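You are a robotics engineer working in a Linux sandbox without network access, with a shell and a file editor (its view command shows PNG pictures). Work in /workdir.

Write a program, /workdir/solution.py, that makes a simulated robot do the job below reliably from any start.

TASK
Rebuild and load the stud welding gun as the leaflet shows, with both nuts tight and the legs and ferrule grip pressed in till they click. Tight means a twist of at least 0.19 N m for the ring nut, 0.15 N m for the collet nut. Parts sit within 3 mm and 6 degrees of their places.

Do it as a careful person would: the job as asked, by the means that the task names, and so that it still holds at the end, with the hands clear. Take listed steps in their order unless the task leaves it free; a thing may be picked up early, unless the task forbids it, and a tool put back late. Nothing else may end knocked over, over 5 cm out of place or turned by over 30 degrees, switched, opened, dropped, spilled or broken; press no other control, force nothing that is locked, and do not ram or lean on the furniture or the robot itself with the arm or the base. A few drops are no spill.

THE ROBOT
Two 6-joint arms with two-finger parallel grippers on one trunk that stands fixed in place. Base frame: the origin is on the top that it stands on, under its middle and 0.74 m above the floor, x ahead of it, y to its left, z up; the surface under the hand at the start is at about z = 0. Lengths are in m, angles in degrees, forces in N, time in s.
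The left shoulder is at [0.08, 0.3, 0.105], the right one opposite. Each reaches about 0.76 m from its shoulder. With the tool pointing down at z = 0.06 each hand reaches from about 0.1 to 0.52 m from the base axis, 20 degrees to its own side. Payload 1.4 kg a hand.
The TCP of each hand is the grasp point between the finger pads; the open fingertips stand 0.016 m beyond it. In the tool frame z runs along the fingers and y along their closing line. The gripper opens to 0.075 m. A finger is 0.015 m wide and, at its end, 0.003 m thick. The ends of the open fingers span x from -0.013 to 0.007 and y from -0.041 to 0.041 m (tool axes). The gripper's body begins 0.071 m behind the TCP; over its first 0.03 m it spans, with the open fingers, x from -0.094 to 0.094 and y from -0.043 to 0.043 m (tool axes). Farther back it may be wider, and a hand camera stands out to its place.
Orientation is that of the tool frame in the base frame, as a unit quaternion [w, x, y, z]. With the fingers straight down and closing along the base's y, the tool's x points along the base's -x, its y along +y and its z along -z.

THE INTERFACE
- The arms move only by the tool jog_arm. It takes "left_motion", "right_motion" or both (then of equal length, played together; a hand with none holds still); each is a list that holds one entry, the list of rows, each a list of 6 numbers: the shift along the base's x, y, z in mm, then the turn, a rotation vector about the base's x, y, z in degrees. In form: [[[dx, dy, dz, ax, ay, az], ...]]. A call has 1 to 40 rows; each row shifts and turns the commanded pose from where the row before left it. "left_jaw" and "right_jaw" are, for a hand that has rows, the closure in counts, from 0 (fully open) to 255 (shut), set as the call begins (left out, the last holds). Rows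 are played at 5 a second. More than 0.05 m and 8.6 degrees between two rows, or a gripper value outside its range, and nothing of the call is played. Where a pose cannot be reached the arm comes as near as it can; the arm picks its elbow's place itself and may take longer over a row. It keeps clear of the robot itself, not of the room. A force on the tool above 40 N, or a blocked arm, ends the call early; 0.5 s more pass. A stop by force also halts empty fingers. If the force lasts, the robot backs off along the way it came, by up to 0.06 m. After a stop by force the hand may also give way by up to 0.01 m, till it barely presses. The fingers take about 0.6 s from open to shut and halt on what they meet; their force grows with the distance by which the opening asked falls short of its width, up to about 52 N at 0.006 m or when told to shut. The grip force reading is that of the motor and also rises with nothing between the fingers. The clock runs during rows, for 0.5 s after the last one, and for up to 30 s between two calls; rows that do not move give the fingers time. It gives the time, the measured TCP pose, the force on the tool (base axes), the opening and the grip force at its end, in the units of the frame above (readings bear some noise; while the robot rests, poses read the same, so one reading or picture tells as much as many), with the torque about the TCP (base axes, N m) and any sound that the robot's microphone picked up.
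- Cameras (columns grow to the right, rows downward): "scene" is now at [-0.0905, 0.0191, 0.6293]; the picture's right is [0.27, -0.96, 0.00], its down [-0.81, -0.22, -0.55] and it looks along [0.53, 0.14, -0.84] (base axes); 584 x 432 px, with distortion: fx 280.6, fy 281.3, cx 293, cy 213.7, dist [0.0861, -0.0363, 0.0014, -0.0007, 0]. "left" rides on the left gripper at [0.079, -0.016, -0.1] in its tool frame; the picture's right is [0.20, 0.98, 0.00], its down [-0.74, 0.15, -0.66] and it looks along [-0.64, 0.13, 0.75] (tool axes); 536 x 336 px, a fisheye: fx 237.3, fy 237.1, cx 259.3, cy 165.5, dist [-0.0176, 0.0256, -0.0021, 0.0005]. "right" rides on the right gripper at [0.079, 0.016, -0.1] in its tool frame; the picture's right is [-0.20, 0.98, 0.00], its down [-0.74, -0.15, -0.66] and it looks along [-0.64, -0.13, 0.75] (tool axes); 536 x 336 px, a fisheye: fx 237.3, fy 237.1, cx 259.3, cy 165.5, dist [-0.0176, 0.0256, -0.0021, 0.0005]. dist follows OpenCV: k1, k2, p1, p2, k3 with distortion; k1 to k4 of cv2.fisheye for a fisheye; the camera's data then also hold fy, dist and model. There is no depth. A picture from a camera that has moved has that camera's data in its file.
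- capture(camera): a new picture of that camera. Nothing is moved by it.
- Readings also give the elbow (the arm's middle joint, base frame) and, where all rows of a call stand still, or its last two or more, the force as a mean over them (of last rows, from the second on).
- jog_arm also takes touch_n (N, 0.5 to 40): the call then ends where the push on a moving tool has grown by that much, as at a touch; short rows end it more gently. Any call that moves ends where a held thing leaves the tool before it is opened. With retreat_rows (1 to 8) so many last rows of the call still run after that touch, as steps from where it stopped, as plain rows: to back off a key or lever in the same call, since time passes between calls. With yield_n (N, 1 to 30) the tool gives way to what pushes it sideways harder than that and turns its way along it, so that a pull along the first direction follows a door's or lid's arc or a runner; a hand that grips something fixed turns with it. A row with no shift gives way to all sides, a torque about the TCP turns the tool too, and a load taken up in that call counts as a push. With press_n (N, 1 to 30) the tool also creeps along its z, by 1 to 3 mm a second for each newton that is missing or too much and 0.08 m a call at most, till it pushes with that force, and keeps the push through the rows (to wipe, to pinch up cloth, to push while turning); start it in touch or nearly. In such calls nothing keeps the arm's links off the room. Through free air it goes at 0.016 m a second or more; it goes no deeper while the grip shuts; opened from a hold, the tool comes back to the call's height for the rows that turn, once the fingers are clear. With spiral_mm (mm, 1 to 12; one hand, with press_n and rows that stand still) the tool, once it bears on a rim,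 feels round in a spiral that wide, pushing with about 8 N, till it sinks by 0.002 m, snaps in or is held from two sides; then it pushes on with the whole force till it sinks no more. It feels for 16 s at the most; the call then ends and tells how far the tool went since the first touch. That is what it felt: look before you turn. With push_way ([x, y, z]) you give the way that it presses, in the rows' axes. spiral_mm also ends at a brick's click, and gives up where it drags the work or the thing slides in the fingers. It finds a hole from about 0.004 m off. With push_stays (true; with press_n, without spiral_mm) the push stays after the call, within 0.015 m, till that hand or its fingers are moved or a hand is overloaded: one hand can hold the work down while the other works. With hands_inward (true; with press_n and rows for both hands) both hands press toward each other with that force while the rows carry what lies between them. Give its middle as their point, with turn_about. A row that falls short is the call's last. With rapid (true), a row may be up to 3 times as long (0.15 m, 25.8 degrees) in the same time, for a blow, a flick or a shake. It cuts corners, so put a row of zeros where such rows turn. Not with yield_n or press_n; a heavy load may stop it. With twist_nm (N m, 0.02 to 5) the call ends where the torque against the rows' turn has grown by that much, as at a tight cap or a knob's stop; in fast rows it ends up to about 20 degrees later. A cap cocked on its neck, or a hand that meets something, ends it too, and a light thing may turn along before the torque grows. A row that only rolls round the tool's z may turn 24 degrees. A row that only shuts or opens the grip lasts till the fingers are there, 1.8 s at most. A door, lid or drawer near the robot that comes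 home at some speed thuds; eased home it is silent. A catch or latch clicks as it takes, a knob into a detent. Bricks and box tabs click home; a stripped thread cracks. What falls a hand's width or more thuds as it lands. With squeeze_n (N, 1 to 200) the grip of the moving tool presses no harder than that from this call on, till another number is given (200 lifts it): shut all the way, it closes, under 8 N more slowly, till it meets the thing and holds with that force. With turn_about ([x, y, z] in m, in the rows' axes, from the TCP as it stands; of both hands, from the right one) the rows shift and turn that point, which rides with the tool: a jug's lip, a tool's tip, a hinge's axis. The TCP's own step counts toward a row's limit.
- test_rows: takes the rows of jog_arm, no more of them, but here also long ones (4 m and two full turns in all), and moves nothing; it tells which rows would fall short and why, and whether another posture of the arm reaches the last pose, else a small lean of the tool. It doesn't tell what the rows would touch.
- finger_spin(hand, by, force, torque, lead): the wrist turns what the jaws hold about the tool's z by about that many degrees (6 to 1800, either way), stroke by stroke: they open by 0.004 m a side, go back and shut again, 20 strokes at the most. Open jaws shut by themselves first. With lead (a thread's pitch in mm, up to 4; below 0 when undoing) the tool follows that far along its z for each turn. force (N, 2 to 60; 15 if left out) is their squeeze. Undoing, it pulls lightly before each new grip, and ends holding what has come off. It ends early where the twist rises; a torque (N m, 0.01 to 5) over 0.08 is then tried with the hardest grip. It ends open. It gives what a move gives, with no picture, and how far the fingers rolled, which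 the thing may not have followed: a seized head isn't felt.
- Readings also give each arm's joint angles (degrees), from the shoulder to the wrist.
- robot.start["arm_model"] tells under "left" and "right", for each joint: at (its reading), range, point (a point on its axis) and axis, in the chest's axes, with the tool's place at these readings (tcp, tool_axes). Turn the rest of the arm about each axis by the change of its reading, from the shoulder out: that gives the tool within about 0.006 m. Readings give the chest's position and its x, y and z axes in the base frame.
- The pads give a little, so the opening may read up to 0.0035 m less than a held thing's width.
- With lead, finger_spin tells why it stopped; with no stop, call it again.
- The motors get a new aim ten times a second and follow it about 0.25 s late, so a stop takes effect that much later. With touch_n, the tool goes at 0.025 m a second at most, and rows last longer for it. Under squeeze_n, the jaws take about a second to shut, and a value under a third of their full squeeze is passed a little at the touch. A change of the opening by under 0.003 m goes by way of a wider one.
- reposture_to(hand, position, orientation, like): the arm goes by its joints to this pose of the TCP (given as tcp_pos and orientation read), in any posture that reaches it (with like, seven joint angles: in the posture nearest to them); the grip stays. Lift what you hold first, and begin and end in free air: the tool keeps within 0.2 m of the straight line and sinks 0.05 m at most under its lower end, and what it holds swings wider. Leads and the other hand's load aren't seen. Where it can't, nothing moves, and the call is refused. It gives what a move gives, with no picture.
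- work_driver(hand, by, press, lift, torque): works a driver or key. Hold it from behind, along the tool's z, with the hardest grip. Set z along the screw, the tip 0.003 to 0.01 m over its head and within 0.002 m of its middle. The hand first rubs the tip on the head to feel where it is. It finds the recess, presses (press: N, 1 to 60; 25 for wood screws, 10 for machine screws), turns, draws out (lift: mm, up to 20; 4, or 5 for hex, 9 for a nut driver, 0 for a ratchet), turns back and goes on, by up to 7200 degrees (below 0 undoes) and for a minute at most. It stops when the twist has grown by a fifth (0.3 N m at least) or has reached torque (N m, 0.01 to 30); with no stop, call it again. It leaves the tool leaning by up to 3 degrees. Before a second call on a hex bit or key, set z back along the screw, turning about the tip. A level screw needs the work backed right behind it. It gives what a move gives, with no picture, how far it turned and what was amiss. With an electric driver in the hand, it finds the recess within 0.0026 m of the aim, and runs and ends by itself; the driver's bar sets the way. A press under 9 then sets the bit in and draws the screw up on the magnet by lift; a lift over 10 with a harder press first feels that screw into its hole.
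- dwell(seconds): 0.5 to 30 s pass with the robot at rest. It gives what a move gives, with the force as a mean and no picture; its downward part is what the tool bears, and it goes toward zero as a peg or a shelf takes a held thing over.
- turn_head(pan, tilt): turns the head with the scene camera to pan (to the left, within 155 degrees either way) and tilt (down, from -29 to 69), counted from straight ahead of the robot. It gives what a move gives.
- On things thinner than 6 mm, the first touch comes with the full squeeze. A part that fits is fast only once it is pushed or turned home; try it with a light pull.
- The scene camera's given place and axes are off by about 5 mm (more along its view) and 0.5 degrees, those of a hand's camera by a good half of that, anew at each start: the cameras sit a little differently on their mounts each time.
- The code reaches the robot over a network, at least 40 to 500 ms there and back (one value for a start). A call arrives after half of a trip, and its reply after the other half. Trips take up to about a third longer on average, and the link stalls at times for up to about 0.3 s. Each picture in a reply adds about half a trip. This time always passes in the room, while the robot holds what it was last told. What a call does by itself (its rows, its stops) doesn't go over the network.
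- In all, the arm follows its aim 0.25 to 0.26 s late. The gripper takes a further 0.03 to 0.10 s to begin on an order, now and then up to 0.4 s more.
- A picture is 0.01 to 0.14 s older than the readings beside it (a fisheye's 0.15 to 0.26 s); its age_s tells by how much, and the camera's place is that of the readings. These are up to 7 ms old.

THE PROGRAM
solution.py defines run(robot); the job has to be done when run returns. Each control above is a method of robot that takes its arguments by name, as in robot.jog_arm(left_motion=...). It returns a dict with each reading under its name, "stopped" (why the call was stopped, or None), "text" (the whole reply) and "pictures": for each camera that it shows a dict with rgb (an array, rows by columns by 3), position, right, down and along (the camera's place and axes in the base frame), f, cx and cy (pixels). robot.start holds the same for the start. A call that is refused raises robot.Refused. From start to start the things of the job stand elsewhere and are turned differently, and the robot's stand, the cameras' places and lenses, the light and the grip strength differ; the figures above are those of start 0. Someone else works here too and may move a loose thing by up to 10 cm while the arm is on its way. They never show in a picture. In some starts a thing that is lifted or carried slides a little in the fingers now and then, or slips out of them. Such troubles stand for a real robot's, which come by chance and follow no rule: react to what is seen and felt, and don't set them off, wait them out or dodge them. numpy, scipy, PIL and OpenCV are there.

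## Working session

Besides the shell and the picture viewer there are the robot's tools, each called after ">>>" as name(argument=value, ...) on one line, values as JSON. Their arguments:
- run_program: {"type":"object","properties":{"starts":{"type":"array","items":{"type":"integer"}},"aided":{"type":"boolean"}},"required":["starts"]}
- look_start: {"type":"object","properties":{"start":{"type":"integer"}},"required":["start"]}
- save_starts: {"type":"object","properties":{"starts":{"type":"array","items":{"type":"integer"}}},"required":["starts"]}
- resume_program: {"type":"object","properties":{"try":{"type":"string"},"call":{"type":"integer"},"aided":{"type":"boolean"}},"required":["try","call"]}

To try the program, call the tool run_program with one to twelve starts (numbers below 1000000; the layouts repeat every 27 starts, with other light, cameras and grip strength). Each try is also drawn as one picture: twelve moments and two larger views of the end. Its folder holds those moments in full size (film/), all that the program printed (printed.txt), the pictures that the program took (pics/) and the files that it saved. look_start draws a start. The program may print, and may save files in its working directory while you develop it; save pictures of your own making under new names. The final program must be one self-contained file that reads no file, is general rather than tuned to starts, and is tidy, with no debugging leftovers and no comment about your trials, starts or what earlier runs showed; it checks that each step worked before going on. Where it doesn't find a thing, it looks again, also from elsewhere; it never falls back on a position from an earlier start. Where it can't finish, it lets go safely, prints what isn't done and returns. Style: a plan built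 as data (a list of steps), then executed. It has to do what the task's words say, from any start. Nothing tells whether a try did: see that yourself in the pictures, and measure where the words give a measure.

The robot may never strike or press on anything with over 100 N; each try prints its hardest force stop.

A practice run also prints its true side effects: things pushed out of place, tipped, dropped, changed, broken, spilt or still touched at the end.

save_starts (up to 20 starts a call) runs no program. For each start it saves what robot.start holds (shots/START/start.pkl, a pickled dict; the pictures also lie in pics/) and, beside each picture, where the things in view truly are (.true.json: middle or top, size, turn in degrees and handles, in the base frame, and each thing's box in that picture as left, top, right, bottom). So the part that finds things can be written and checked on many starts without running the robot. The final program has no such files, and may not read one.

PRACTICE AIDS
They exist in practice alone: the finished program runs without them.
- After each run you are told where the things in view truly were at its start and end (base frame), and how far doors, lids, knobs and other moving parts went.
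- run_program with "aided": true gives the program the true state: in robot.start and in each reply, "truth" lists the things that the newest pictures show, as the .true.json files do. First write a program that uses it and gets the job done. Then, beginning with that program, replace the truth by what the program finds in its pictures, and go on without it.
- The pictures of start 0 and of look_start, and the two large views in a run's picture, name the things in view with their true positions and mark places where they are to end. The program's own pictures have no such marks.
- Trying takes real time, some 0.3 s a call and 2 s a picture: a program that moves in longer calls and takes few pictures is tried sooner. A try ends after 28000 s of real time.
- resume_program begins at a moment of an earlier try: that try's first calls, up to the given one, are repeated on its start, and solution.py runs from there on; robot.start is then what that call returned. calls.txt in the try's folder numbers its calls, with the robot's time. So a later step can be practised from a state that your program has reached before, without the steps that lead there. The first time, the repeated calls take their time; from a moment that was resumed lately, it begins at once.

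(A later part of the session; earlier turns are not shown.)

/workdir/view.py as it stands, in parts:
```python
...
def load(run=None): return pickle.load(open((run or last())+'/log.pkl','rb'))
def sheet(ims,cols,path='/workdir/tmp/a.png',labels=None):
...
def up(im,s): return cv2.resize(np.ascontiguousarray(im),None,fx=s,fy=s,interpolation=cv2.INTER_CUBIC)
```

```bash
cd /workdir && cat src/geo.py && cat models.py
```

```text
import cv2
import numpy as np
from scipy.spatial import ConvexHull
from scipy.spatial.transform import Rotation

# ---------------------------------------------------------------- poses (mm, degrees)

RAD = np.pi / 180
UP = np.array([0.0, 0.0, 1.0])


def norm(v):
    return float(np.linalg.norm(v))


def unit(v):
    v = np.asarray(v, float)
    return v / (np.linalg.norm(v, axis=-1, keepdims=True) + 1e-12)


def wrap(angle, period=360.0):
    return (angle + period / 2) % period - period / 2


def bearing(v):
    return float(np.arctan2(v[1], v[0]) / RAD)


def rot(vector):
    return cv2.Rodrigues(np.asarray(vector, float) * RAD)[0]


def rotvec(R):
    return Rotation.from_matrix(R[:3, :3]).as_rotvec() / RAD


def rot_x(a):
    return rot([a, 0, 0])


def rot_y(a):
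    return rot([0, a, 0])


def rot_z(a):
    return rot([0, 0, a])


def pose(p=(0, 0, 0), R=None):
    T = np.eye(4)
    T[:3, 3] = p
    if R is not None:
        T[:3, :3] = R
    return T


def inv(T):
    return pose(-T[:3, :3].T @ T[:3, 3], T[:3, :3].T)


def apply(T, points):
    return np.asarray(points, float) @ T[:3, :3].T + T[:3, 3]


def twist(d):
    """The pose for a shift d[:3] and a rotation vector d[3:]."""
    return pose(d[:3], rot(d[3:]))


def untwist(T):
    return np.concatenate([T[:3, 3], rotvec(T)])


def shifted(T, v):
    return pose(T[:3, 3] + v, T[:3, :3])


def turned(T, vector, about):
    R = rot(vector)
    return pose(about + R @ (T[:3, 3] - about), R @ T[:3, :3])


def lean(T):
    """The angle between a pose's z and the vertical."""
    return float(np.arccos(np.clip(T[2, 2], -1, 1)) / RAD)


# ---------------------------------------------------------------- shapes

SKIN = 0.35


class Lathe:
    """A solid of revolution about a vertical axis; the profile runs anticlockwise in (r, z)."""

    def __init__(self, profile, at=(0, 0), rims=None, sides=None):
        self.profile = np.array(profile, float)
        self.at = np.array([*at, 0.0])
        count = len(profile)
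        self.rims = [i for i in (range(count) if rims is None else rims) if profile[i][0] > 0]
        self.sides = list(range(count) if sides is None else sides)
        self.radius = self.profile[:, 0].max()
        self.low, self.high = self.profile[:, 1].min(), self.profile[:, 1].max()
        self.table = None

    def curves(self, eye):
        found = [("ring", self.at + [0, 0, z], r) for r, z in self.profile[self.rims]]
        d = eye - self.at
        far, way = np.hypot(d[0], d[1]) + 1e-6, np.arctan2(d[1], d[0])
        for i in self.sides:
            (r0, z0), (r1, z1) = self.profile[i], self.profile[(i + 1) % len(self.profile)]
            if z1 > z0 and r0 > 0:
                cos = np.clip((r0 + (d[2] - z0) * (r1 - r0) / (z1 - z0)) / far, -1, 1)
                for a in way + np.arccos(cos) * np.array([1, -1]):
                    e = np.array([np.cos(a), np.sin(a), 0])
                    found.append(("line" if abs(cos) < 1 else "none",
                                  self.at + r0 * e + z0 * UP, self.at + r1 * e + z1 * UP))
        return found

    def hides(self, points, eye):
        if self.table is None:
            outline = self.profile - [0, self.low]
            outline[outline[:, 0] <= 0, 0] = -2
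            table = np.zeros((int((self.high - self.low) * 8) + 17, int(self.radius * 8) + 26), np.uint8)
            cv2.fillPoly(table, [np.round(outline * 8 + [16, 8]).astype(np.int32)], 1)
            self.table = cv2.distanceTransform(table, cv2.DIST_L2, 3) > SKIN * 8 + 0.5
        p, d = points - self.at, unit(eye - points)
        a = d[:, 0] ** 2 + d[:, 1] ** 2 + 1e-9
        b = (p[:, :2] * d[:, :2]).sum(1)
        root = np.sqrt(np.maximum(b * b - a * ((p[:, :2] ** 2).sum(1) - self.radius ** 2), 0))
        ends = (np.array([self.low, self.high]) - p[:, 2:]) / (d[:, 2:] + 1e-9)
        near = np.maximum(np.maximum((-b - root) / a, ends.min(1)), 0)
        far = np.minimum(np.minimum((-b + root) / a, ends.max(1)), np.linalg.norm(eye - points, axis=1))
        hidden = np.zeros(len(points), bool)
        i = np.flatnonzero(far > near)
        t = near[i, None] + (far - near)[i, None] * np.linspace(0, 1, 28)
        q = p[i, None] + d[i, None] * t[..., None]
        row = np.round((q[..., 2] - self.low) * 8 + 8).astype(int)
        hidden[i] = self.table[row, np.round(np.hypot(q[..., 0], q[..., 1]) * 8 + 16).astype(int)].any(1)
        return hidden


class Hull:
    """A convex solid; edges are the corner pairs that show in pictures (by default all creases)."""

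    def __init__(self, corners, edges=None):
        self.corners = np.array(corners, float)
        hull = ConvexHull(self.corners)
        self.planes = np.unique(hull.equations.round(5), axis=0)
        if edges is None:
            edges = sorted({tuple(sorted(set(hull.simplices[i]) & set(hull.simplices[j])))
                            for i, near in enumerate(hull.neighbors) for j in near
                            if hull.equations[i, :3] @ hull.equations[j, :3] < 0.95})
        self.edges = edges

    def curves(self, eye):
        return [("line", self.corners[i], self.corners[j]) for i, j in self.edges]

    def hides(self, points, eye):
        height = points @ self.planes[:, :3].T + self.planes[:, 3] + SKIN
        rise = (eye - points) @ self.planes[:, :3].T + 1e-9
        t = -height / rise
        return np.where(rise < 0, t, 0).max(1).clip(0) < np.where(rise > 0, t, 1).min(1).clip(None, 1)


class Mark:
    """Edges that lie on the surface of a solid."""

    def __init__(self, *curves):
        self.lines = [(kind, np.array(a, float), np.array(b, float)) for kind, a, b in curves]

    def curves(self, eye):
        return self.lines

    def hides(self, points, eye):
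        return np.zeros(len(points), bool)


def box(x, y, z, edges=None):
    return Hull([(a, b, c) for a in x for b in y for c in z], edges)


def tube(inner, outer, low, high, at=(0, 0), **shown):
    return Lathe([(inner, low), (outer, low), (outer, high), (inner, high)], at, **shown)


def edge_points(shape, eye, spacing, counts=None):
    """Points on the edges of a shape (a list of solids) seen from eye, their tangents and curves."""
    curves = [c for solid in shape for c in solid.curves(eye)]
    if counts is None:
        counts = [0 if kind == "none" else
                  int(max(6, 2 * np.pi * b / spacing) if kind == "ring" else norm(b - a) / spacing)
                  for kind, a, b in curves]
    points, tangents = [], []
    for (kind, a, b), n in zip(curves, counts):
        t = (np.arange(n) + 0.5) / max(n, 1)
        if kind == "ring":
            c, s = np.cos(2 * np.pi * t), np.sin(2 * np.pi * t)
            points.append(a + b * np.stack([c, s, 0 * t], 1))
            tangents.append(np.stack([-s, c, 0 * t], 1))
        else:
            points.append(a + (b - a) * t[:, None])
            tangents.append(np.tile(unit(b - a), (n, 1)))
    return np.concatenate(points), np.concatenate(tangents), np.repeat(np.arange(len(counts)), counts)


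def hidden(points, bodies):
    """Which points (camera frame) lie behind one of the bodies, given as (shape, pose in camera)."""
    mask = np.zeros(len(points), bool)
    for shape, T in bodies:
        back = inv(T)
        local = apply(back, points)
        for solid in shape:
            left = np.flatnonzero(~mask)
            mask[left] = solid.hides(local[left], back[:3, 3])
    return mask


# ---------------------------------------------------------------- pictures

class Picture:
    def __init__(self, data):
        u, _, v = np.linalg.svd(np.array([data["right"], data["down"], data["along"]], float).T)
        self.given = pose(np.array(data["position"]) * 1000, u @ v)
        self.rgb = np.ascontiguousarray(data["rgb"])
        self.f = np.array([data["f"], data.get("fy", data["f"])], float)
        self.c = np.array([data["cx"], data["cy"]], float)
        self.k = np.array([*data.get("dist", ()), 0, 0, 0, 0, 0], float)
        self.fisheye = data.get("model") == "fisheye"
        self.size = np.array(self.rgb.shape[1::-1])
        root = np.sqrt(self.rgb.astype(np.float32) + 12) * 20
        mix = np.array([[0.3, 0.5, 0.2], [1.1, -1.1, 0], [0.5, 0.5, -1.0]], np.float32)
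        self.tones = cv2.GaussianBlur(root @ mix.T, (0, 0), 0.55)
        self.fields = {}

    def field(self, blur):
        """The direction of the edges at each pixel (as a doubled angle), smeared by blur pixels."""
        if blur not in self.fields:
            gx = cv2.Sobel(self.tones, cv2.CV_32F, 1, 0) / 8
            gy = cv2.Sobel(self.tones, cv2.CV_32F, 0, 1) / 8
            xx, xy, yy = (gx * gx).sum(2), (gx * gy).sum(2), (gy * gy).sum(2)
            power = xx + yy
            around = cv2.GaussianBlur(power, (0, 0), 1.5)
            field = np.dstack([xx - yy, 2 * xy]) / (0.3 * power + 1.4 * around + 12)[..., None]
            self.fields[blur] = cv2.GaussianBlur(field, (0, 0), blur) * np.hypot(1, blur) if blur else field
        return self.fields[blur]

    def project(self, points):
        X, k = np.asarray(points, float), self.k
        if self.fisheye:
            r = np.hypot(X[..., 0], X[..., 1]) + 1e-9
            t = np.arctan2(r, X[..., 2]).clip(0, 1.6)
            s = t * t
            m = X[..., :2] * (t * (1 + s * (k[0] + s * (k[1] + s * (k[2] + s * k[3])))) / r)[..., None]
        else:
            x, y = (np.moveaxis(X[..., :2], -1, 0) / np.maximum(X[..., 2], 1e-3)).clip(-1.6, 1.6)
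            s = x * x + y * y
            g = 1 + s * (k[0] + s * (k[1] + s * k[4]))
            m = np.stack([x * g + 2 * k[2] * x * y + k[3] * (s + 2 * x * x),
                          y * g + k[2] * (s + 2 * y * y) + 2 * k[3] * x * y], -1)
        return m * self.f + self.c

    def ray(self, pixels):
        aim = (np.asarray(pixels, float) - self.c) / self.f
        m = aim.copy()
        for _ in range(12):
            r = np.linalg.norm(m, axis=-1, keepdims=True) + 1e-9
            d = np.concatenate([m * np.sin(r) / r, np.cos(r)] if self.fisheye else [m, np.ones_like(r)], -1)
            m = m + aim - (self.project(d) - self.c) / self.f
        return unit(d)

    def shows(self, pixels, border=4):
        inside = ((pixels >= border) & (pixels <= self.size - 1 - border)).all(-1)
        if self.fisheye:
            inside &= np.linalg.norm(pixels - self.c, axis=-1) < 258 - border
        return inside

    def sample(self, pixels, image=None):
        image = self.tones if image is None else image
        grid = np.asarray(pixels, np.float32).reshape(len(pixels), -1, 2)
        values = cv2.remap(image, grid, None, cv2.INTER_LINEAR, borderMode=cv2.BORDER_REPLICATE)
        return values.reshape(pixels.shape[:-1] + image.shape[2:])

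    def edges_across(self, pixels, normals, reach):
        """Offsets along each normal and the strength of the edge peaks found there (0 where none)."""
        steps = np.arange(-reach - 1.5, reach + 1.6, 0.5)
        along = normals[:, ::-1] * [1, -1]
        line = pixels[:, None] + normals[:, None] * steps[:, None]
        tones = sum(self.sample(line + along[:, None] * s) for s in (-1.0, 0.0, 1.0)) / 3
        slope = np.linalg.norm(tones[:, 2:] - tones[:, :-2], axis=2)
        a, b, c = slope[:, :-2], slope[:, 1:-1], slope[:, 2:]
        offsets = steps[2:-2] + 0.25 * ((c - a) / np.maximum(2 * b - a - c, 1e-6)).clip(-1, 1)
        return offsets, np.where((b > a) & (b >= c), b, 0)


class Outline:
    """The edge points of one shape that a picture shows, given its pose T in the camera."""

    def __init__(self, picture, shape, T, bodies=(), spacing=2.0):
        self.picture = picture
        eye = inv(T)[:3, 3]
        points, tangents, curve = edge_points(shape, eye, spacing * norm(eye) / picture.f[0])
        self.points, self.tangents = points, tangents
        X = apply(T, points)
        keep = (X[:, 2] > 10) & picture.shows(picture.project(X))
        keep &= np.abs((unit(X) * (tangents @ T[:3, :3].T)).sum(1)) < 0.95
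        keep[keep] = ~hidden(X[keep], [(shape, T), *bodies])
        self.kept, self.all_curves = keep, curve
        self.points, self.tangents, self.curve = points[keep], tangents[keep], curve[keep]

    def __len__(self):
        return len(self.points)

    def project(self, T):
        pixels = self.picture.project(apply(T, self.points))
        along = unit(self.picture.project(apply(T, self.points + 0.05 * self.tangents)) - pixels)
        return pixels, along[:, ::-1] * [1, -1]

    def jacobian(self, T, pixels, normals):
        """How far each point moves across its edge for a twist of the shape in its own frame."""
        X = apply(T, self.points)
        g = np.stack([((self.picture.project(X + 0.01 * T[:3, i]) - pixels) * normals).sum(1) * 100
                      for i in range(3)], 1)
        return np.hstack([g, np.cross(self.points, g) * RAD])

    def match(self, pixels, normals, spread):
        """For each point the offset to its likeliest edge, and how much that is to be trusted."""
        offsets, strength = self.picture.edges_across(pixels, normals, float(np.ceil(2.5 * spread)))
        clear = strength ** 2 / (strength ** 2 + 6.0 ** 2)
        likely = clear * strength ** 0.3 * np.exp(-0.5 * (offsets / spread) ** 2)
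        rows, best = np.arange(len(pixels)), likely.argmax(1)
        found = offsets[rows, best]
        trust = clear[rows, best] * np.exp(-0.5 * (found / spread) ** 2)
        return found, trust * likely[rows, best] / (likely.sum(1) + 1e-9)

    def score(self, T, twists, blur, most=160):
        """How well the picture's edges agree with the outline after each of the twists."""
        pick = slice(None, None, max(1, len(self) // most))
        pixels, normals = (v[pick] for v in self.project(T))
        moved = pixels[:, None] + np.einsum("nij,kj->nki", self.flow(T)[pick], twists, optimize=True)
        field = self.picture.sample(moved, self.picture.field(blur))
        doubled = np.stack([normals[:, 0] ** 2 - normals[:, 1] ** 2, 2 * normals.prod(1)], 1)
        return np.einsum("nki,ni->k", field, doubled.astype(np.float32), optimize=True) / len(pixels)

    def flow(self, T):
        X = apply(T, self.points)
        g = np.stack([self.picture.project(X + 0.01 * T[:3, i]) - self.picture.project(X)
                      for i in range(3)], 2) * 100
        return np.concatenate([g, np.cross(self.points[:, None], g) * RAD], 2)

    def search(self, T, covariance):
        """The twist within the covariance that best lays the outline on the picture, and its score."""
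        flow = self.flow(T)
        values, vectors = np.linalg.eigh(covariance)
        root = vectors * np.sqrt(values.clip(0))
        power, axes = np.linalg.eigh(root.T @ np.einsum("nij,nik->jk", flow, flow) @ root / len(self))
        sigma = np.sqrt(power.clip(1e-12))
        basis, sigma = (root @ axes)[:, sigma > 0.5], sigma[sigma > 0.5]
        rng = np.random.default_rng(0)
        count = int(min(12000, 40 * np.prod(1 + sigma * 1.2)))
        z = rng.normal(size=(count, len(sigma))) * 1.25
        z[0] = 0
        cost = min(0.02, 1.0 / len(self))
        for blur, keep, step in ((2.0, 60, 1.6), (1.2, 40, 1.0), (1.2, 20, 0.7), (0, 8, 0.4), (0, 1, 0)):
            score = self.score(T, z @ basis.T, blur)
            order = np.argsort(cost * (z * z).sum(1) - score)[:keep]
            z, best = z[order], score[order[0]]
            if step:
                z = np.concatenate([z, (z[:, None] + rng.normal(size=(keep, 30, len(sigma)))
                                        * np.minimum(step / sigma, 0.7)).reshape(keep * 30, len(sigma))])
        return basis @ z[0], float(best)
from ba import *
import copy
def finger(s,w,carrier):
    def at(*pts): return [(x,s*(y+w/2),z) for x,y,z in pts]
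    solids=[Hull(at((7.5,0,15.6),(7.5,1.5,15.6),(-4.5,0,15.6),(-4.5,1.5,15.6),(7.5,0,-12.6),(7.5,6.5,-12.6),(-16.5,0,1.9),(-16.5,6.5,1.9)),[(1,5),(2,6),(0,2)]),
      Hull(at((7.5,0,-12.6),(7.5,6.5,-12.6),(-16.5,0,1.9),(-16.5,6.5,1.9),(11.7,0,-51.6),(11.7,20.9,-57.9),(-42.8,0,-38.1),(-42.8,12.5,-38.1)),[(1,5),(2,6)]),
      Hull(at((11.7,3,-57.9),(11.7,20.9,-57.9),(11.7,4,-64),(11.7,20.9,-64),(-42.8,0,-38.1),(-42.8,12.5,-38.1),(-60,0,-64.6),(-60,20.9,-64.6),(-20,3,-64.6),(-20,20.9,-64.6)),[(1,3)] if carrier else [(1,3),(2,3),(3,9)])]
    if carrier: solids.append(Hull(at(*[(x,y,z) for x in(-25,11.7) for y in(-32,20.9) for z in(-68.6,-65.3)]),[(5,7),(6,7),(2,6)]))
    return solids
def hand(side,w):
    s=1 if side=='left' else -1
    return finger(s,w,True)+finger(-s,w,False)+[box((-94,8),(-43,43),(-130,-69),[])]
D=dict(bx=27,by=60,bz=113,bz0=88,hy=46,hr=4.8,br=17.5,bh=124,sq=11.5,px=56,py=73,ph=6,sx=43,sy=61,sr=4.5,sh=11,cr=38,ch=22,rr=29,hw=14,hx=135,hz0=25,hz1=56,hz2=45,hz3=74,bd=86,
 rw=15,rl=95,rh=22,rpw=16,rpl=112,rph=3,rhr=6,
 spr=9,spi=6.3,sph=21.5,pq=10,pqh=8,pr=8.7,pi=6.6,pt=9,pth=40,ptop=58,
 blr=14.8,bli=9.6,blt=12,blh=21,blk=17.5,bl0=2.5,cor=6,coi=4.3,coh=38,cnr=13.2,cni=6.8,cnh=16,rnr=24,rni=10,rnh=16,
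 fr=8.2,fi=4.6,fh=16,gr=15,gi=8.8,gh=20,gk=11,gs=11.5,gd=12,gb=5,
 fpr=20,fpi=12.3,fph=11,fa=7,fah=8,fer=9,fei=3.5,fy=46,feh=8,lr=5,lp=3,lh=106,ll=118,str=4,stl=50)
def gun(g):
    q=g['sq'];c=[(q,q),(-q,q),(-q,-q),(q,-q)];bz=g['bz'];bh=g['bh']
    return [box((-g['bx'],g['bx']),(-g['by'],g['by']),(g['bz0'],bz)),tube(0,g['br'],bz,bh),
      Mark(*[('ring',(0,s*g['hy'],bz),g['hr']) for s in(1,-1)],*[('line',(*c[i],bh),(*c[i-1],bh)) for i in range(4)]),
      box((-g['px'],g['px']),(-g['py'],g['py']),(0,g['ph'])),tube(0,g['cr'],g['ph'],g['ch']),tube(0,g['rr'],g['ch'],g['bz0'],rims=[1]),
      *[tube(0,g['sr'],g['ph'],g['sh'],(a*g['sx'],b*g['sy']),rims=[2],sides=[]) for a in(1,-1) for b in (1,-1)],
      Hull([(x,y,z) for y in(-g['hw'],g['hw']) for x,z in((20,g['hz2']),(20,g['hz3']),(g['hx'],g['hz0']),(g['hx'],g['hz1']))],[(0,2),(1,3),(2,3),(4,6),(5,7),(6,7),(3,7),(2,6)])]
def rack(g): return [box((-g['rw'],g['rw']),(-25-g['rl'],-25+g['rl']),(g['rph'],g['rh'])),box((-g['rpw'],g['rpw']),(-25-g['rpl'],-25+g['rpl']),(0,g['rph']),[(1,3),(5,7),(1,5),(3,7)]),Mark(('ring',(0,50,g['rh']),g['rhr']))]
S={'gun':gun,'rack':rack,
'plunge spring':lambda g:[tube(g['spi'],g['spr'],0.5,g['sph'],rims=[1,2,3])],
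'gun piston':lambda g:[box((-g['pq'],g['pq']),(-g['pq'],g['pq']),(0,g['pqh'])),Lathe([(0,g['pqh']),(g['pr'],g['pqh']),(g['pr'],g['pth']),(g['pt'],g['pth']),(g['pt'],g['ptop']),(g['pi'],g['ptop']),(g['pi'],30),(0,30)],rims=[1,3,4,5])],
'dust bellows':lambda g:[Lathe([(g['bli'],0),(g['blt'],0),(g['blr'],g['bl0']),(g['blr'],g['blk']),(g['blt'],g['blh']),(g['bli'],g['blh'])],rims=[0,2,3,5])],
'stud collet':lambda g:[tube(g['coi'],g['cor'],0,g['coh'])],
'collet nut':lambda g:[tube(g['cni'],g['cnr'],0,g['cnh'],rims=[1,2,3])],
'ring nut':lambda g:[tube(g['rni'],g['rnr'],0,g['rnh'],rims=[1,2,3])],
'ceramic ferrule':lambda g:[tube(g['fi'],g['fr'],0,g['fh'])],
'ferrule grip':lambda g:[Lathe([(g['gb'],0),(g['gs'],0),(g['gs'],g['gk']),(g['gr'],g['gk']),(g['gr'],g['gh']),(g['gi'],g['gh']),(g['gi'],g['gd']),(g['gb'],g['gd'])],rims=[0,1,3,4,5,7])],
'foot plate':lambda g:[tube(g['fpi'],g['fpr'],0,g['fph']),*[tube(g['fei'],g['fer'],0,g['feh'],(s*g['fy'],0)) for s in(1,-1)],*[box(sorted((s*17,s*41)),(-g['fa'],g['fa']),(0,g['fah']),[(0,4),(1,5),(2,6),(3,7)]) for s in (1,-1)]],
'gun leg':lambda g:[Lathe([(0,0),(g['lr'],0),(g['lr'],g['lh']),(g['lp'],g['lh']),(g['lp'],g['ll']),(0,g['ll'])],rims=[1,2,4])],
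'long weld stud':lambda g:[tube(0,g['str'],0,g['stl'])]}
S['gun leg2']=S['gun leg']
def joined(pic,items,C,occl,far=420):
    bodies=[(sh,C@T) for sh,T in items];P=[];Tn=[];o=None
    for i,(sh,T) in enumerate(items):
        if norm((C@T)[:3,3])>far: continue
        o=Outline(pic,sh,C@T,bodies[:i]+bodies[i+1:]+occl,3);P.append(apply(T,o.points));Tn.append(o.tangents@T[:3,:3].T)
    if o is None: return []
    o.points,o.tangents=np.concatenate(P),np.concatenate(Tn);return o
def fit_mount(pic,l,side):
    M=inv(tool(l,side))@pic.given;T=inv(M);sh=hand(side,l[side+'_width']*1000)
    cov=adj(M)@np.diag([4,4,12,.1,.1,.1])@adj(M).T
    d,q=Outline(pic,sh,T).search(T,cov);c=Var(M,[2,2,3.5,.3,.3,.3]);c.T=inv(T@twist(d))
    ba([dict(pic=pic,cam=c,items=[(lambda g:sh,Var(np.eye(4),FIX))])],{},[],[1.5,1,1,.8,.8],verbose=False);return c.T
```

```bash
cd /workdir && cat ba.py && cat tmp/ba1.py && cat view.py dev.py && cat solution.py
```

```text
from dev import *
from kin import qR
import scipy.sparse as sp, scipy.sparse.linalg as spl
def adj(T):
    R,p=T[:3,:3],T[:3,3];K=np.array([[0,-p[2],p[1]],[p[2],0,-p[0]],[-p[1],p[0],0]])
    return np.block([[R,K@R*RAD],[np.zeros((3,3)),R]])
class Var:
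    def __init__(s,T,sig): s.T0=T.copy();s.T=T.copy();s.sig=np.array(sig,float)
def ba(views,D,free,spreads,sig=3,spacing=2.5,verbose=True):
    """views: dict(pic,cam=Var,items=[(build(D),Var obj)],occl=[(shape,Tcam)])"""
    D0=dict(D);vs={}
    for v in views:
        for x in [v['cam']]+[o for _,o in v['items']]: vs.setdefault(id(x),(len(vs),x))
    n=len(vs)*6+len(free);K=len(vs)*6
    for s in spreads:
        H=np.zeros((n,n));b=np.zeros(n);cache={};q=[]
        def shp(f,k=None):
            if (f,k) not in cache:
                if k is None: cache[f,k]=f(D)
                else:
                    class Rec(dict):
                        def __getitem__(t,key): used.add(key);return dict.__getitem__(t,key)
                    used=set();E=Rec(D);dict.__setitem__(E,k,D[k]+0.01);sh=f(E);cache[f,k]=sh if k in used else None
            return cache[f,k]
        for v in views:
            pic=v['pic'];C=inv(v['cam'].T);bodies=[(shp(f),C@o.T) for f,o in v['items']];v['out']=[];v['q']=[]
            for i,(f,ov) in enumerate(v['items']):
                T=C@ov.T;o=Outline(pic,shp(f),T,bodies[:i]+bodies[i+1:]+v.get('occl',[]),spacing)
                if len(o)<5: v['q'].append(0);continue
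                u,nn=o.project(T);J=o.jacobian(T,u,nn);r,w=o.match(u,nn,s);v['out'].append(u);v['q'].append(w.mean());W=w/(s*s)/4
                cols=list(vs[id(ov)][0]*6+np.arange(6))+list(vs[id(v['cam'])][0]*6+np.arange(6));Js=[J,-J@adj(inv(T))]
                cnt=np.bincount(o.all_curves,minlength=len([c for x in shp(f) for c in x.curves(inv(T)[:3,3])]))
                for j,k in enumerate(free):
                    sh=shp(f,k)
                    if sh is None: continue
                    p=edge_points(sh,inv(T)[:3,3],0,cnt)[0][o.kept];Js.append((((pic.project(apply(T,p))-u)*nn).sum(1)*100)[:,None]);cols.append(K+j)
                J=np.hstack(Js);H[np.ix_(cols,cols)]+=J.T@(J*W[:,None]);b[cols]+=J.T@(W*r);q.append(w.mean())
        for i,x in vs.values():
            sl=np.arange(6)+6*i;H[sl,sl]+=1/x.sig**2;b[sl]-=untwist(inv(x.T0)@x.T)/x.sig**2
        for j,k in enumerate(free): H[K+j,K+j]+=1/sig**2;b[K+j]-=(D[k]-D0[k])/sig**2
        d=np.linalg.solve(H,b)
        for i,x in vs.values(): x.T=x.T@twist(d[6*i:6*i+6])
        for j,k in enumerate(free): D[k]+=d[K+j]
    S=np.sqrt(np.diag(np.linalg.inv(H)))
    if verbose: print('q %.3f'%np.mean(q),', '.join('%s=%.2f(%.2f)'%(k,D[k],S[K+j]) for j,k in enumerate(free)))
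FIX=[1e-3]*6
def tool(l,side): return pose(np.array(l[side+'_tcp_pos'])*1000,qR(l[side+'_orientation']))
from models import *
views=[];objs={}
def add(s,pic,l,side,M):
    if s not in objs:
        T=truth(s);objs[s]={n:Var(T[n],[.3,.3,1e-3,1e-3,1e-3,.3]) for n in S if n in T}
        objs[s]['gun']=Var(T['gun'],[2,2,1e-3,1e-3,1e-3,.3])
    items=[(S[n],v) for n,v in objs[s].items()]
    if side=='scene': C0=pic.given;occl=[];sig=np.array([4,4,6,.4,.4,.4]);cov=adj(C0)@np.diag(sig**2)@adj(C0).T
    else:
        tl=tool(l,side);C0=tl@M;occl=[(hand(side,l[side+'_width']*1000),inv(M))];sig=[10,10,10,4,4,4];cov=adj(tl)@np.diag([6,6,6,2.5,2.5,2.5])**2@adj(tl).T
    o=joined(pic,[(f(D),v.T) for f,v in items],inv(C0),occl,2000 if side=='scene' else 420)
    if len(o)<120: return
    d,q=o.search(inv(C0),cov);c=Var(C0,sig);c.T=inv(inv(C0)@twist(d))
    items=[it for it in items if side=='scene' or norm(it[1].T[:3,3]-C0[:3,3])<420]
    views.append(dict(pic=pic,cam=c,items=items,occl=occl,s=s,side=side,l=l,M=M,q0=q))
for s,run in ((6,'005_start6'),(14,'006_start14')):
    d=start(s);M={side:fit_mount(Picture(d['pictures'][side]),d,side) for side in('left','right')}
    for p in [x for x in load('runs/'+run) if x[0]=='pic' and x[2] not in('jaw','scene')]: add(s,Picture(p[3]),p[4],p[1],M[p[1]])
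print(len(views),np.round([v['q0'] for v in views],2))
ba(views,D,[],[3,2.5]);
good=[v for v in views if v['q0']>0.13]
ba(good,D,list(D),[3,2.5,2,2,1.5,1.5,1,1,.8])
print(np.round([np.mean([q for q in v['q'] if q]) for v in views],2))
for s in objs: print(untwist(inv(objs[s]['gun'].T0)@objs[s]['gun'].T))
for v in views: v['items']=[(next(n for n in S if S[n] is f),o) for f,o in v['items']]
pickle.dump((views,D,objs),open('tmp/ba1.pkl','wb'))
sheet([overlay(views[i]['pic'],views[i]['out'],centre=(268,130),half=(250,130),scale=1.8,gain=1.2) for i in (1,6,18,23,26,29,60,75)],2)
import pickle,cv2,numpy as np,glob,sys
def last(): return sorted(glob.glob('/workdir/runs/*/'))[-1]
def load(run=None): return pickle.load(open((run or last())+'/log.pkl','rb'))
def sheet(ims,cols,path='/workdir/tmp/a.png',labels=None):
    ims=[np.ascontiguousarray(i) for i in ims]
    h=max(i.shape[0] for i in ims);w=max(i.shape[1] for i in ims)
    out=np.zeros((h*((len(ims)+cols-1)//cols),w*cols,3),np.uint8)
    for k,i in enumerate(ims):
        i=i.copy()
        if labels is not None: cv2.putText(i,str(labels[k]),(4,16),0,0.5,(0,255,0),1)
        out[k//cols*h:k//cols*h+i.shape[0],k%cols*w:k%cols*w+i.shape[1]]=i
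    cv2.imwrite(path,out[:,:,::-1])
def up(im,s): return cv2.resize(np.ascontiguousarray(im),None,fx=s,fy=s,interpolation=cv2.INTER_CUBIC)
import sys,json,pickle,glob
sys.path.insert(0,'/workdir/src');sys.path.insert(0,'/workdir')
from geo import *
from view import *
np.set_printoptions(precision=2,suppress=True,linewidth=170)
def truth(s): 
    T={}
    for t in json.load(open(f'/workdir/shots/{s}/pics/000_scene.true.json'))['things']:
        n=t['name']
        if n in T: n+='2'
        T[n]=pose([t['centre'][0]*1000,t['centre'][1]*1000,t['foot_top_z'][0]*1000],rot_z(t['yaw']))
    st=T['long weld stud'];T['rack']=pose(st[:3,3]*[1,1,0],st[:3,:3]@rot_z(90));T['gun']=T['rack']@pose([-50,245,0])
    return T
def start(s): return pickle.load(open(f'/workdir/shots/{s}/start.pkl','rb'))
def overlay(pic,pts,scale=4,centre=None,half=None,out=None,flip=None,gain=1):
    allp=np.concatenate([p for p in pts if len(p)]) if centre is None else None
    if centre is None:
        lo,hi=allp.min(0),allp.max(0);centre=(lo+hi)/2;half=(hi-lo).max()/2*1.1+6
    if np.isscalar(half): half=(half,half)
    if out is not None: scale=out/(2*half[0])
    W,H=int(2*half[0]*scale),int(2*half[1]*scale);s=-scale if (pic.fisheye if flip is None else flip) else scale
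    M=np.array([[s,0,W/2-s*centre[0]],[0,s,H/2-s*centre[1]]])
    im=cv2.warpAffine(pic.rgb,M,(W,H),flags=cv2.INTER_CUBIC)
    if gain!=1: im=(255*(im/255.)**(1/gain)).astype(np.uint8)
    cols=[(0,255,0),(255,0,255),(0,255,255),(255,255,0),(255,0,0)]
    for k,p in enumerate(pts):
        for u in (p@M[:,:2].T+M[:,2] if len(p) else []):
            cv2.circle(im,(int(u[0]*16),int(u[1]*16)),14,cols[k%5],-1,cv2.LINE_AA,4)
    return im
def fit6(pic,shape,T,bodies=(),prior=None,spreads=(5,4,3,2,1.5,1,.8,.7),spacing=2):
    T0=T;L=np.diag(1/np.array(prior if prior is not None else [20,20,20,6,6,6.])**2)
    for k,s in enumerate(spreads):
        if k%2==0: o=Outline(pic,shape,T,bodies,spacing)
        if len(o)<5: return T,0,o
        for _ in range(2):
            u,n=o.project(T);J=o.jacobian(T,u,n);r,w=o.match(u,n,s);W=w/(s*s)
            d=np.linalg.solve(J.T@(J*W[:,None])+L,J.T@(W*r)-L@untwist(inv(T0)@T));T=T@twist(d)
    return T,w.mean(),o
def slide(pic,o,T,reach=30):
    u,n=o.project(T);g=cv2.GaussianBlur(pic.tones,(0,0),0.9)
    gx=cv2.Sobel(g,cv2.CV_32F,1,0)/8;gy=cv2.Sobel(g,cv2.CV_32F,0,1)/8
    xx,xy,yy=(gx*gx).sum(2),(gx*gy).sum(2),(gy*gy).sum(2);F=np.dstack([xx-yy,2*xy])/(xx+yy+16)[...,None]
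    S=np.stack(np.meshgrid(*[np.arange(-reach,reach+1.)]*2),-1).reshape(-1,2)
    v=pic.sample(u[:,None]+S,F);sc=(v[...,0]*(n[:,0]**2-n[:,1]**2)[:,None]+v[...,1]*(2*n[:,0]*n[:,1])[:,None]).mean(0)
    b=S[sc.argmax()];c=u.mean(0);r0,r1=pic.ray(c),pic.ray(c+b)
    return pose(R=rot(np.cross(r0,r1)/RAD))@T,sc.max()
import sys
sys.path.insert(0,'/workdir')
from lib1 import *
def run(robot):
    L=Arm(robot,'left');R=Arm(robot,'right')
    q=dict(quiet=True)
    L.joint([0.36,0.3,0.22],down(0,25),**q);R.joint([0.36,-0.3,0.22],down(0,25),**q)
    L.joint([0.2,0.6,0.14],down(65,0),**q);R.joint([0.2,-0.6,0.14],down(-65,0),**q)
    L.snap('scene','scene')
    for A in (L,R):
        for j in (0,50,100,150,200,230,255):
            A.line(A.cp,jaw=j,pad=4,**q);A.snap(tag='jaw');print(j,A.last[A.side+'_width'])
        A.line(A.cp,jaw=0,pad=1,**q)
    T={t['name']:np.array(t['centre']) for t in robot.start['truth']}
    def tour(A,names):
      for n in names:
        p=T[n];yaw=radial(A.side,p);top=p[2]*2
        A.joint(p*[1,1,0]+[0,0,0.19],down(yaw,20),**q)
        for dy,pitch,h,fw in ((0,0,0.025,0.02),(0,0,0.025,-0.0),(0,15,0.025,0.03),(0,30,0.025,0.03),(25,30,0.025,0.02),(-25,20,0.025,0.02)):
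            A.line(p*[1,1,0]+Rz(yaw+dy)@[fw,0,top+h],down(yaw+dy,pitch),pad=1,**q);A.snap(tag=n)
        A.line(p*[1,1,0]+[0,0,0.19],down(yaw,20),**q)
    tour(L,['gun piston','plunge spring','dust bellows','collet nut'])
    L.joint([0.2,0.6,0.18],down(65,20),**q)
    tour(R,['ferrule grip','foot plate','ceramic ferrule','stud collet'])
    save()
```

View /workdir/start0/pics/000_scene.png

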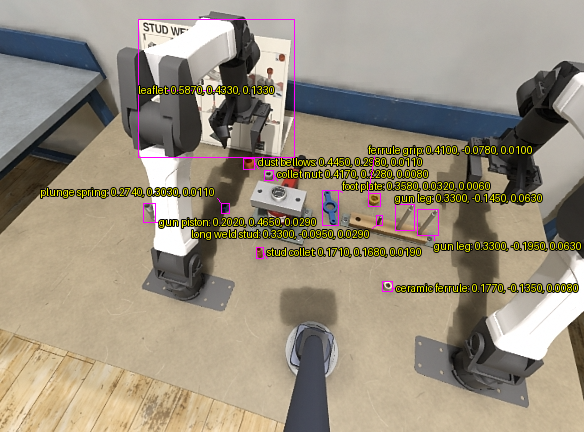

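```bash
cd /workdir && cat shots/0/pics/000_scene.true.json | python3 -c "
import json,sys
d=json.load(sys.stdin)
print({k:v for k,v in d.items() if k!='things'})
for t in d['things']: print(t)
"; ls pics runs/004_start16/pics | head -60; cat runs/006_start14/printed.txt | tail -20
```

```text
{'time_s': 0.0}
{'name': 'plunge spring', 'centre': [0.274, 0.303, 0.011], 'size': [0.018, 0.018, 0.022], 'yaw': -62.0, 'tilt': 0, 'foot_top_z': [0.0, 0.022], 'box': [221, 203, 229, 213]}
{'name': 'gun piston', 'centre': [0.202, 0.465, 0.029], 'size': [0.02, 0.02, 0.058], 'yaw': -114.0, 'tilt': 0, 'foot_top_z': [0.0, 0.058], 'box': [143, 203, 155, 222]}
{'name': 'dust bellows', 'centre': [0.445, 0.298, 0.011], 'size': [0.03, 0.029, 0.021], 'yaw': -103.0, 'tilt': 0, 'foot_top_z': [0.0, 0.021], 'box': [243, 158, 254, 169]}
{'name': 'stud collet', 'centre': [0.171, 0.168, 0.019], 'size': [0.012, 0.012, 0.038], 'yaw': 14.0, 'tilt': 0, 'foot_top_z': [0.0, 0.038], 'box': [256, 247, 263, 258]}
{'name': 'long weld stud', 'centre': [0.33, -0.095, 0.029], 'size': [0.008, 0.008, 0.05], 'yaw': -90.0, 'tilt': 0, 'foot_top_z': [0.004, 0.055], 'box': [376, 215, 382, 225]}
{'name': 'foot plate', 'centre': [0.358, 0.032, 0.006], 'size': [0.11, 0.04, 0.011], 'yaw': 22.0, 'tilt': 0, 'foot_top_z': [0.0, 0.011], 'box': [322, 190, 338, 225]}
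{'name': 'ceramic ferrule', 'centre': [0.177, -0.135, 0.008], 'size': [0.017, 0.016, 0.016], 'yaw': -148.0, 'tilt': 0, 'foot_top_z': [0.0, 0.016], 'box': [382, 281, 392, 291]}
{'name': 'ring nut', 'centre': [0.316, 0.484, 0.008], 'size': [0.048, 0.048, 0.016], 'yaw': -40.0, 'tilt': 0, 'foot_top_z': [0.0, 0.016]}
{'name': 'collet nut', 'centre': [0.417, 0.228, 0.008], 'size': [0.027, 0.026, 0.016], 'yaw': -96.0, 'tilt': 0, 'foot_top_z': [0.0, 0.016], 'box': [264, 170, 273, 180]}
{'name': 'gun leg', 'centre': [0.33, -0.145, 0.063], 'size': [0.01, 0.01, 0.118], 'yaw': -90.0, 'tilt': 0, 'foot_top_z': [0.004, 0.122], 'box': [395, 204, 414, 230]}
{'name': 'gun leg', 'centre': [0.33, -0.195, 0.063], 'size': [0.01, 0.01, 0.118], 'yaw': -90.0, 'tilt': 0, 'foot_top_z': [0.004, 0.122], 'box': [417, 209, 438, 235]}
{'name': 'ferrule grip', 'centre': [0.41, -0.078, 0.01], 'size': [0.031, 0.029, 0.02], 'yaw': -79.0, 'tilt': 0, 'foot_top_z': [0.0, 0.02], 'box': [368, 193, 380, 206]}
{'name': 'leaflet', 'centre': [0.587, 0.433, 0.133], 'size': [0.42, 0.193, 0.265], 'yaw': -87.0, 'tilt': 0, 'foot_top_z': [0.0, 0.265], 'box': [138, 19, 294, 157]}
pics:

runs/004_start16/pics:
000_left.json
000_left.png
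000_right.json
000_right.png
000_scene.json
000_scene.png
003_left.json
003_left.png
006_left.json
006_left.png
008_left.json
008_left.png
010_left.json
010_left.png
013_left.json
013_left.png
015_left.json
015_left.png
017_left.json
017_left.png
018_scene.json
018_scene.png
230 0.008
l t 26.1 cmd [0.2  0.6  0.14] err [-1.6  1.5  0.9] [ 0.7 -0.2  0.1] dq [ 0.29 -0.55  0.44 -0.63  0.08 -0.2 ] F [0.0, -1.9, -0.2] T [0.01, 0.03, 0.05] w 0.0001 40.2  {'left_mean force': [-0.62, -1.68, -0.65], 'right_mean force': [-1.24, 2.06, -1.11]}
255 0.0001
l t 28.2 cmd [0.2  0.6  0.14] err [-1.5  1.3  0.9] [ 0.7 -0.2 -0. ] dq [ 0.26 -0.58  0.49 -0.64  0.08 -0.26] F [-0.6, -1.3, -0.2] T [0.05, -0.02, 0.03] w 0.0751 0.2  {'left_mean force': [-0.36, -1.26, -0.17], 'right_mean force': [-1.02, 1.98, -0.97]}
r t 30.1 cmd [ 0.2  -0.6   0.14] err [-1.2 -0.3  2.2] [-0.9  0.   0.4] dq [ 0.05 -0.83  0.52 -0.52 -0.43  0.37] F [0.0, 2.1, -2.0] T [-0.04, 0.01, 0.03] w 0.0748 0.0  {'left_mean force': [-0.5, -1.2, -0.52], 'right_mean force': [-0.85, 1.89, -0.77]}
0 0.0748
r t 32.5 cmd [ 0.2  -0.6   0.14] err [-1.3  0.   2. ] [-0.4  0.2  0.3] dq [ 0.03 -0.32 -0.04  0.12 -0.39  0.29] F [-0.7, 1.9, -0.6] T [-0.02, 0.07, 0.04] w 0.0601 0.0  {'left_mean force': [-0.27, -1.28, -0.52], 'right_mean force': [-1.05, 2.48, -1.18]}
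50 0.0601
r t 35.1 cmd [ 0.2  -0.6   0.14] err [-1.2  0.   2.1] [-0.4  0.2  0.3] dq [ 0.04 -0.31 -0.08  0.15 -0.39  0.28] F [-1.2, 1.6, -1.5] T [-0.06, 0.03, -0.02] w 0.0462 0.0  {'left_mean force': [-0.3, -1.05, -0.45], 'right_mean force': [-1.1, 2.2, -0.8]}
100 0.0462
r t 37.6 cmd [ 0.2  -0.6   0.14] err [-1.1  0.   2.2] [-0.4  0.2  0.2] dq [ 0.04 -0.3  -0.13  0.18 -0.39  0.13] F [-2.4, 2.2, -1.5] T [-0.03, -0.03, 0.04] w 0.031 0.0  {'left_mean force': [-0.37, -1.15, -0.82], 'right_mean force': [-0.97, 2.4, -0.98]}
150 0.031
r t 40.1 cmd [ 0.2  -0.6   0.14] err [-1.   0.2  1.9] [-0.4  0.2  0.3] dq [ 0.08 -0.34  0.01  0.09 -0.39  0.24] F [-1.5, 2.5, -1.3] T [-0.02, -0.01, 0.01] w 0.0162 0.0  {'left_mean force': [-0.37, -1.06, -0.57], 'right_mean force': [-1.11, 2.3, -1.22]}
200 0.0162
r t 42.6 cmd [ 0.2  -0.6   0.14] err [-0.9  0.1  2. ] [-0.4  0.2  0.2] dq [ 0.07 -0.3  -0.07  0.13 -0.39  0.09] F [-0.6, 3.0, -1.0] T [-0.03, 0.01, 0.03] w 0.008 0.1  {'left_mean force': [-0.24, -1.19, -0.24], 'right_mean force': [-1.14, 2.23, -1.46]}
230 0.008
r t 45.1 cmd [ 0.2  -0.6   0.14] err [-0.7  0.   1.9] [-0.4  0.2  0.2] dq [ 0.09 -0.26 -0.1   0.12 -0.39  0.07] F [-1.4, 2.0, -1.0] T [-0.04, -0.02, 0.0] w 0.0 40.7  {'left_mean force': [-0.3, -1.03, -0.31], 'right_mean force': [-0.67, 1.32, -0.47]}
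255 0.0
r t 47.2 cmd [ 0.2  -0.6   0.14] err [-1.  -0.1  2. ] [-0.4  0.2  0.1] dq [ 0.03 -0.27 -0.12  0.14 -0.39  0.03] F [-0.1, 1.8, -0.7] T [-0.02, -0.02, 0.0] w 0.0745 0.0  {'left_mean force': [-0.27, -1.07, -0.42], 'right_mean force': [-0.95, 1.27, -0.87]}
l t 57.8 cmd [0.256  0.3071 0.083 ] err [0.1 0.7 0.6] [0.1 3.2 0.1] dq [ 0.03  3.48 -2.47  2.17  0.2  -0.03] F [1.2, -0.9, 1.3] T [0.02, 0.04, -0.01] w 0.0751 0.0  {'left hand out of reach, approached as far as the arm can': "row 3 (row 3: the arm would meet the robot's body; short by 0.0 m and 3.0 degrees)"}
```

```bash
cd /workdir && cat > tmp/t.py <<'E'
from view import *
ims=[cv2.imread(f'runs/004_start16/pics/{n}_left.png')[::-1,::-1,::-1] for n in ('006','010','013','015')]
sheet([up(i,1.8) for i in ims],2)
E
./py tmp/t.py; cat > tmp/t2.py <<'E'
from models import *
views,D,objs=pickle.load(open('tmp/ba1.pkl','rb'))
out=[]
for v in views:
    out.append(dict(s=v['s'],side=v['side'],l={k:x for k,x in v['l'].items() if k not in('truth','text')},M=v['M'],cam=v['cam'].T,q=v['q'],q0=v['q0'],n=sum(len(u) for u in v['out']),names=[n for n,_ in v['items']]))
pickle.dump((out,D,{s:{n:x.T for n,x in o.items()} for s,o in objs.items()}),open('tmp/ba1s.pkl','wb'))
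print({k:round(v,2) for k,v in D.items()})
E
./py tmp/t2.py; rm tmp/ba1.pkl
```

```text
{'bx': np.float64(28.93), 'by': np.float64(60.0), 'bz': np.float64(113.69), 'bz0': np.float64(88.95), 'hy': np.float64(46.06), 'hr': np.float64(5.2), 'br': np.float64(18.52), 'bh': np.float64(124.86), 'sq': np.float64(11.09), 'px': np.float64(54.77), 'py': np.float64(74.94), 'ph': np.float64(7.88), 'sx': np.float64(41.02), 'sy': np.float64(60.92), 'sr': np.float64(5.71), 'sh': np.float64(11.46), 'cr': np.float64(39.33), 'ch': np.float64(28.11), 'rr': np.float64(30.75), 'hw': np.float64(14.95), 'hx': np.float64(137.04), 'hz0': np.float64(26.57), 'hz1': np.float64(57.22), 'hz2': np.float64(46.5), 'hz3': np.float64(75.82), 'bd': np.float64(86.0), 'rw': np.float64(18.08), 'rl': np.float64(94.9), 'rh': np.float64(18.59), 'rpw': np.float64(18.06), 'rpl': np.float64(114.22), 'rph': np.float64(3.26), 'rhr': np.float64(6.0), 'spr': np.float64(8.57), 'spi': np.float64(7.18), 'sph': np.float64(20.3), 'pq': np.float64(9.61), 'pqh': np.float64(12.4), 'pr': np.float64(8.83), 'pi': np.float64(6.55), 'pt': np.float64(8.87), 'pth': np.float64(40.45), 'ptop': np.float64(57.2), 'blr': np.float64(15.33), 'bli': np.float64(9.61), 'blt': np.float64(12.29), 'blh': np.float64(19.09), 'blk': np.float64(17.21), 'bl0': np.float64(1.46), 'cor': np.float64(5.72), 'coi': np.float64(4.01), 'coh': np.float64(36.24), 'cnr': np.float64(13.23), 'cni': np.float64(6.32), 'cnh': np.float64(15.11), 'rnr': np.float64(23.54), 'rni': np.float64(9.64), 'rnh': np.float64(14.89), 'fr': np.float64(8.45), 'fi': np.float64(4.41), 'fh': np.float64(14.76), 'gr': np.float64(15.23), 'gi': np.float64(8.99), 'gh': np.float64(18.7), 'gk': np.float64(10.46), 'gs': np.float64(11.76), 'gd': np.float64(10.23), 'gb': np.float64(5.6), 'fpr': np.float64(19.89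), 'fpi': np.float64(12.17), 'fph': np.float64(9.33), 'fa': np.float64(7.48), 'fah': np.float64(7.33), 'fer': np.float64(8.92), 'fei': np.float64(3.47), 'fy': np.float64(45.98), 'feh': np.float64(7.47), 'lr': np.float64(4.86), 'lp': np.float64(2.94), 'lh': np.float64(103.08), 'll': np.float64(115.41), 'str': np.float64(3.61), 'stl': np.float64(47.58)}
```

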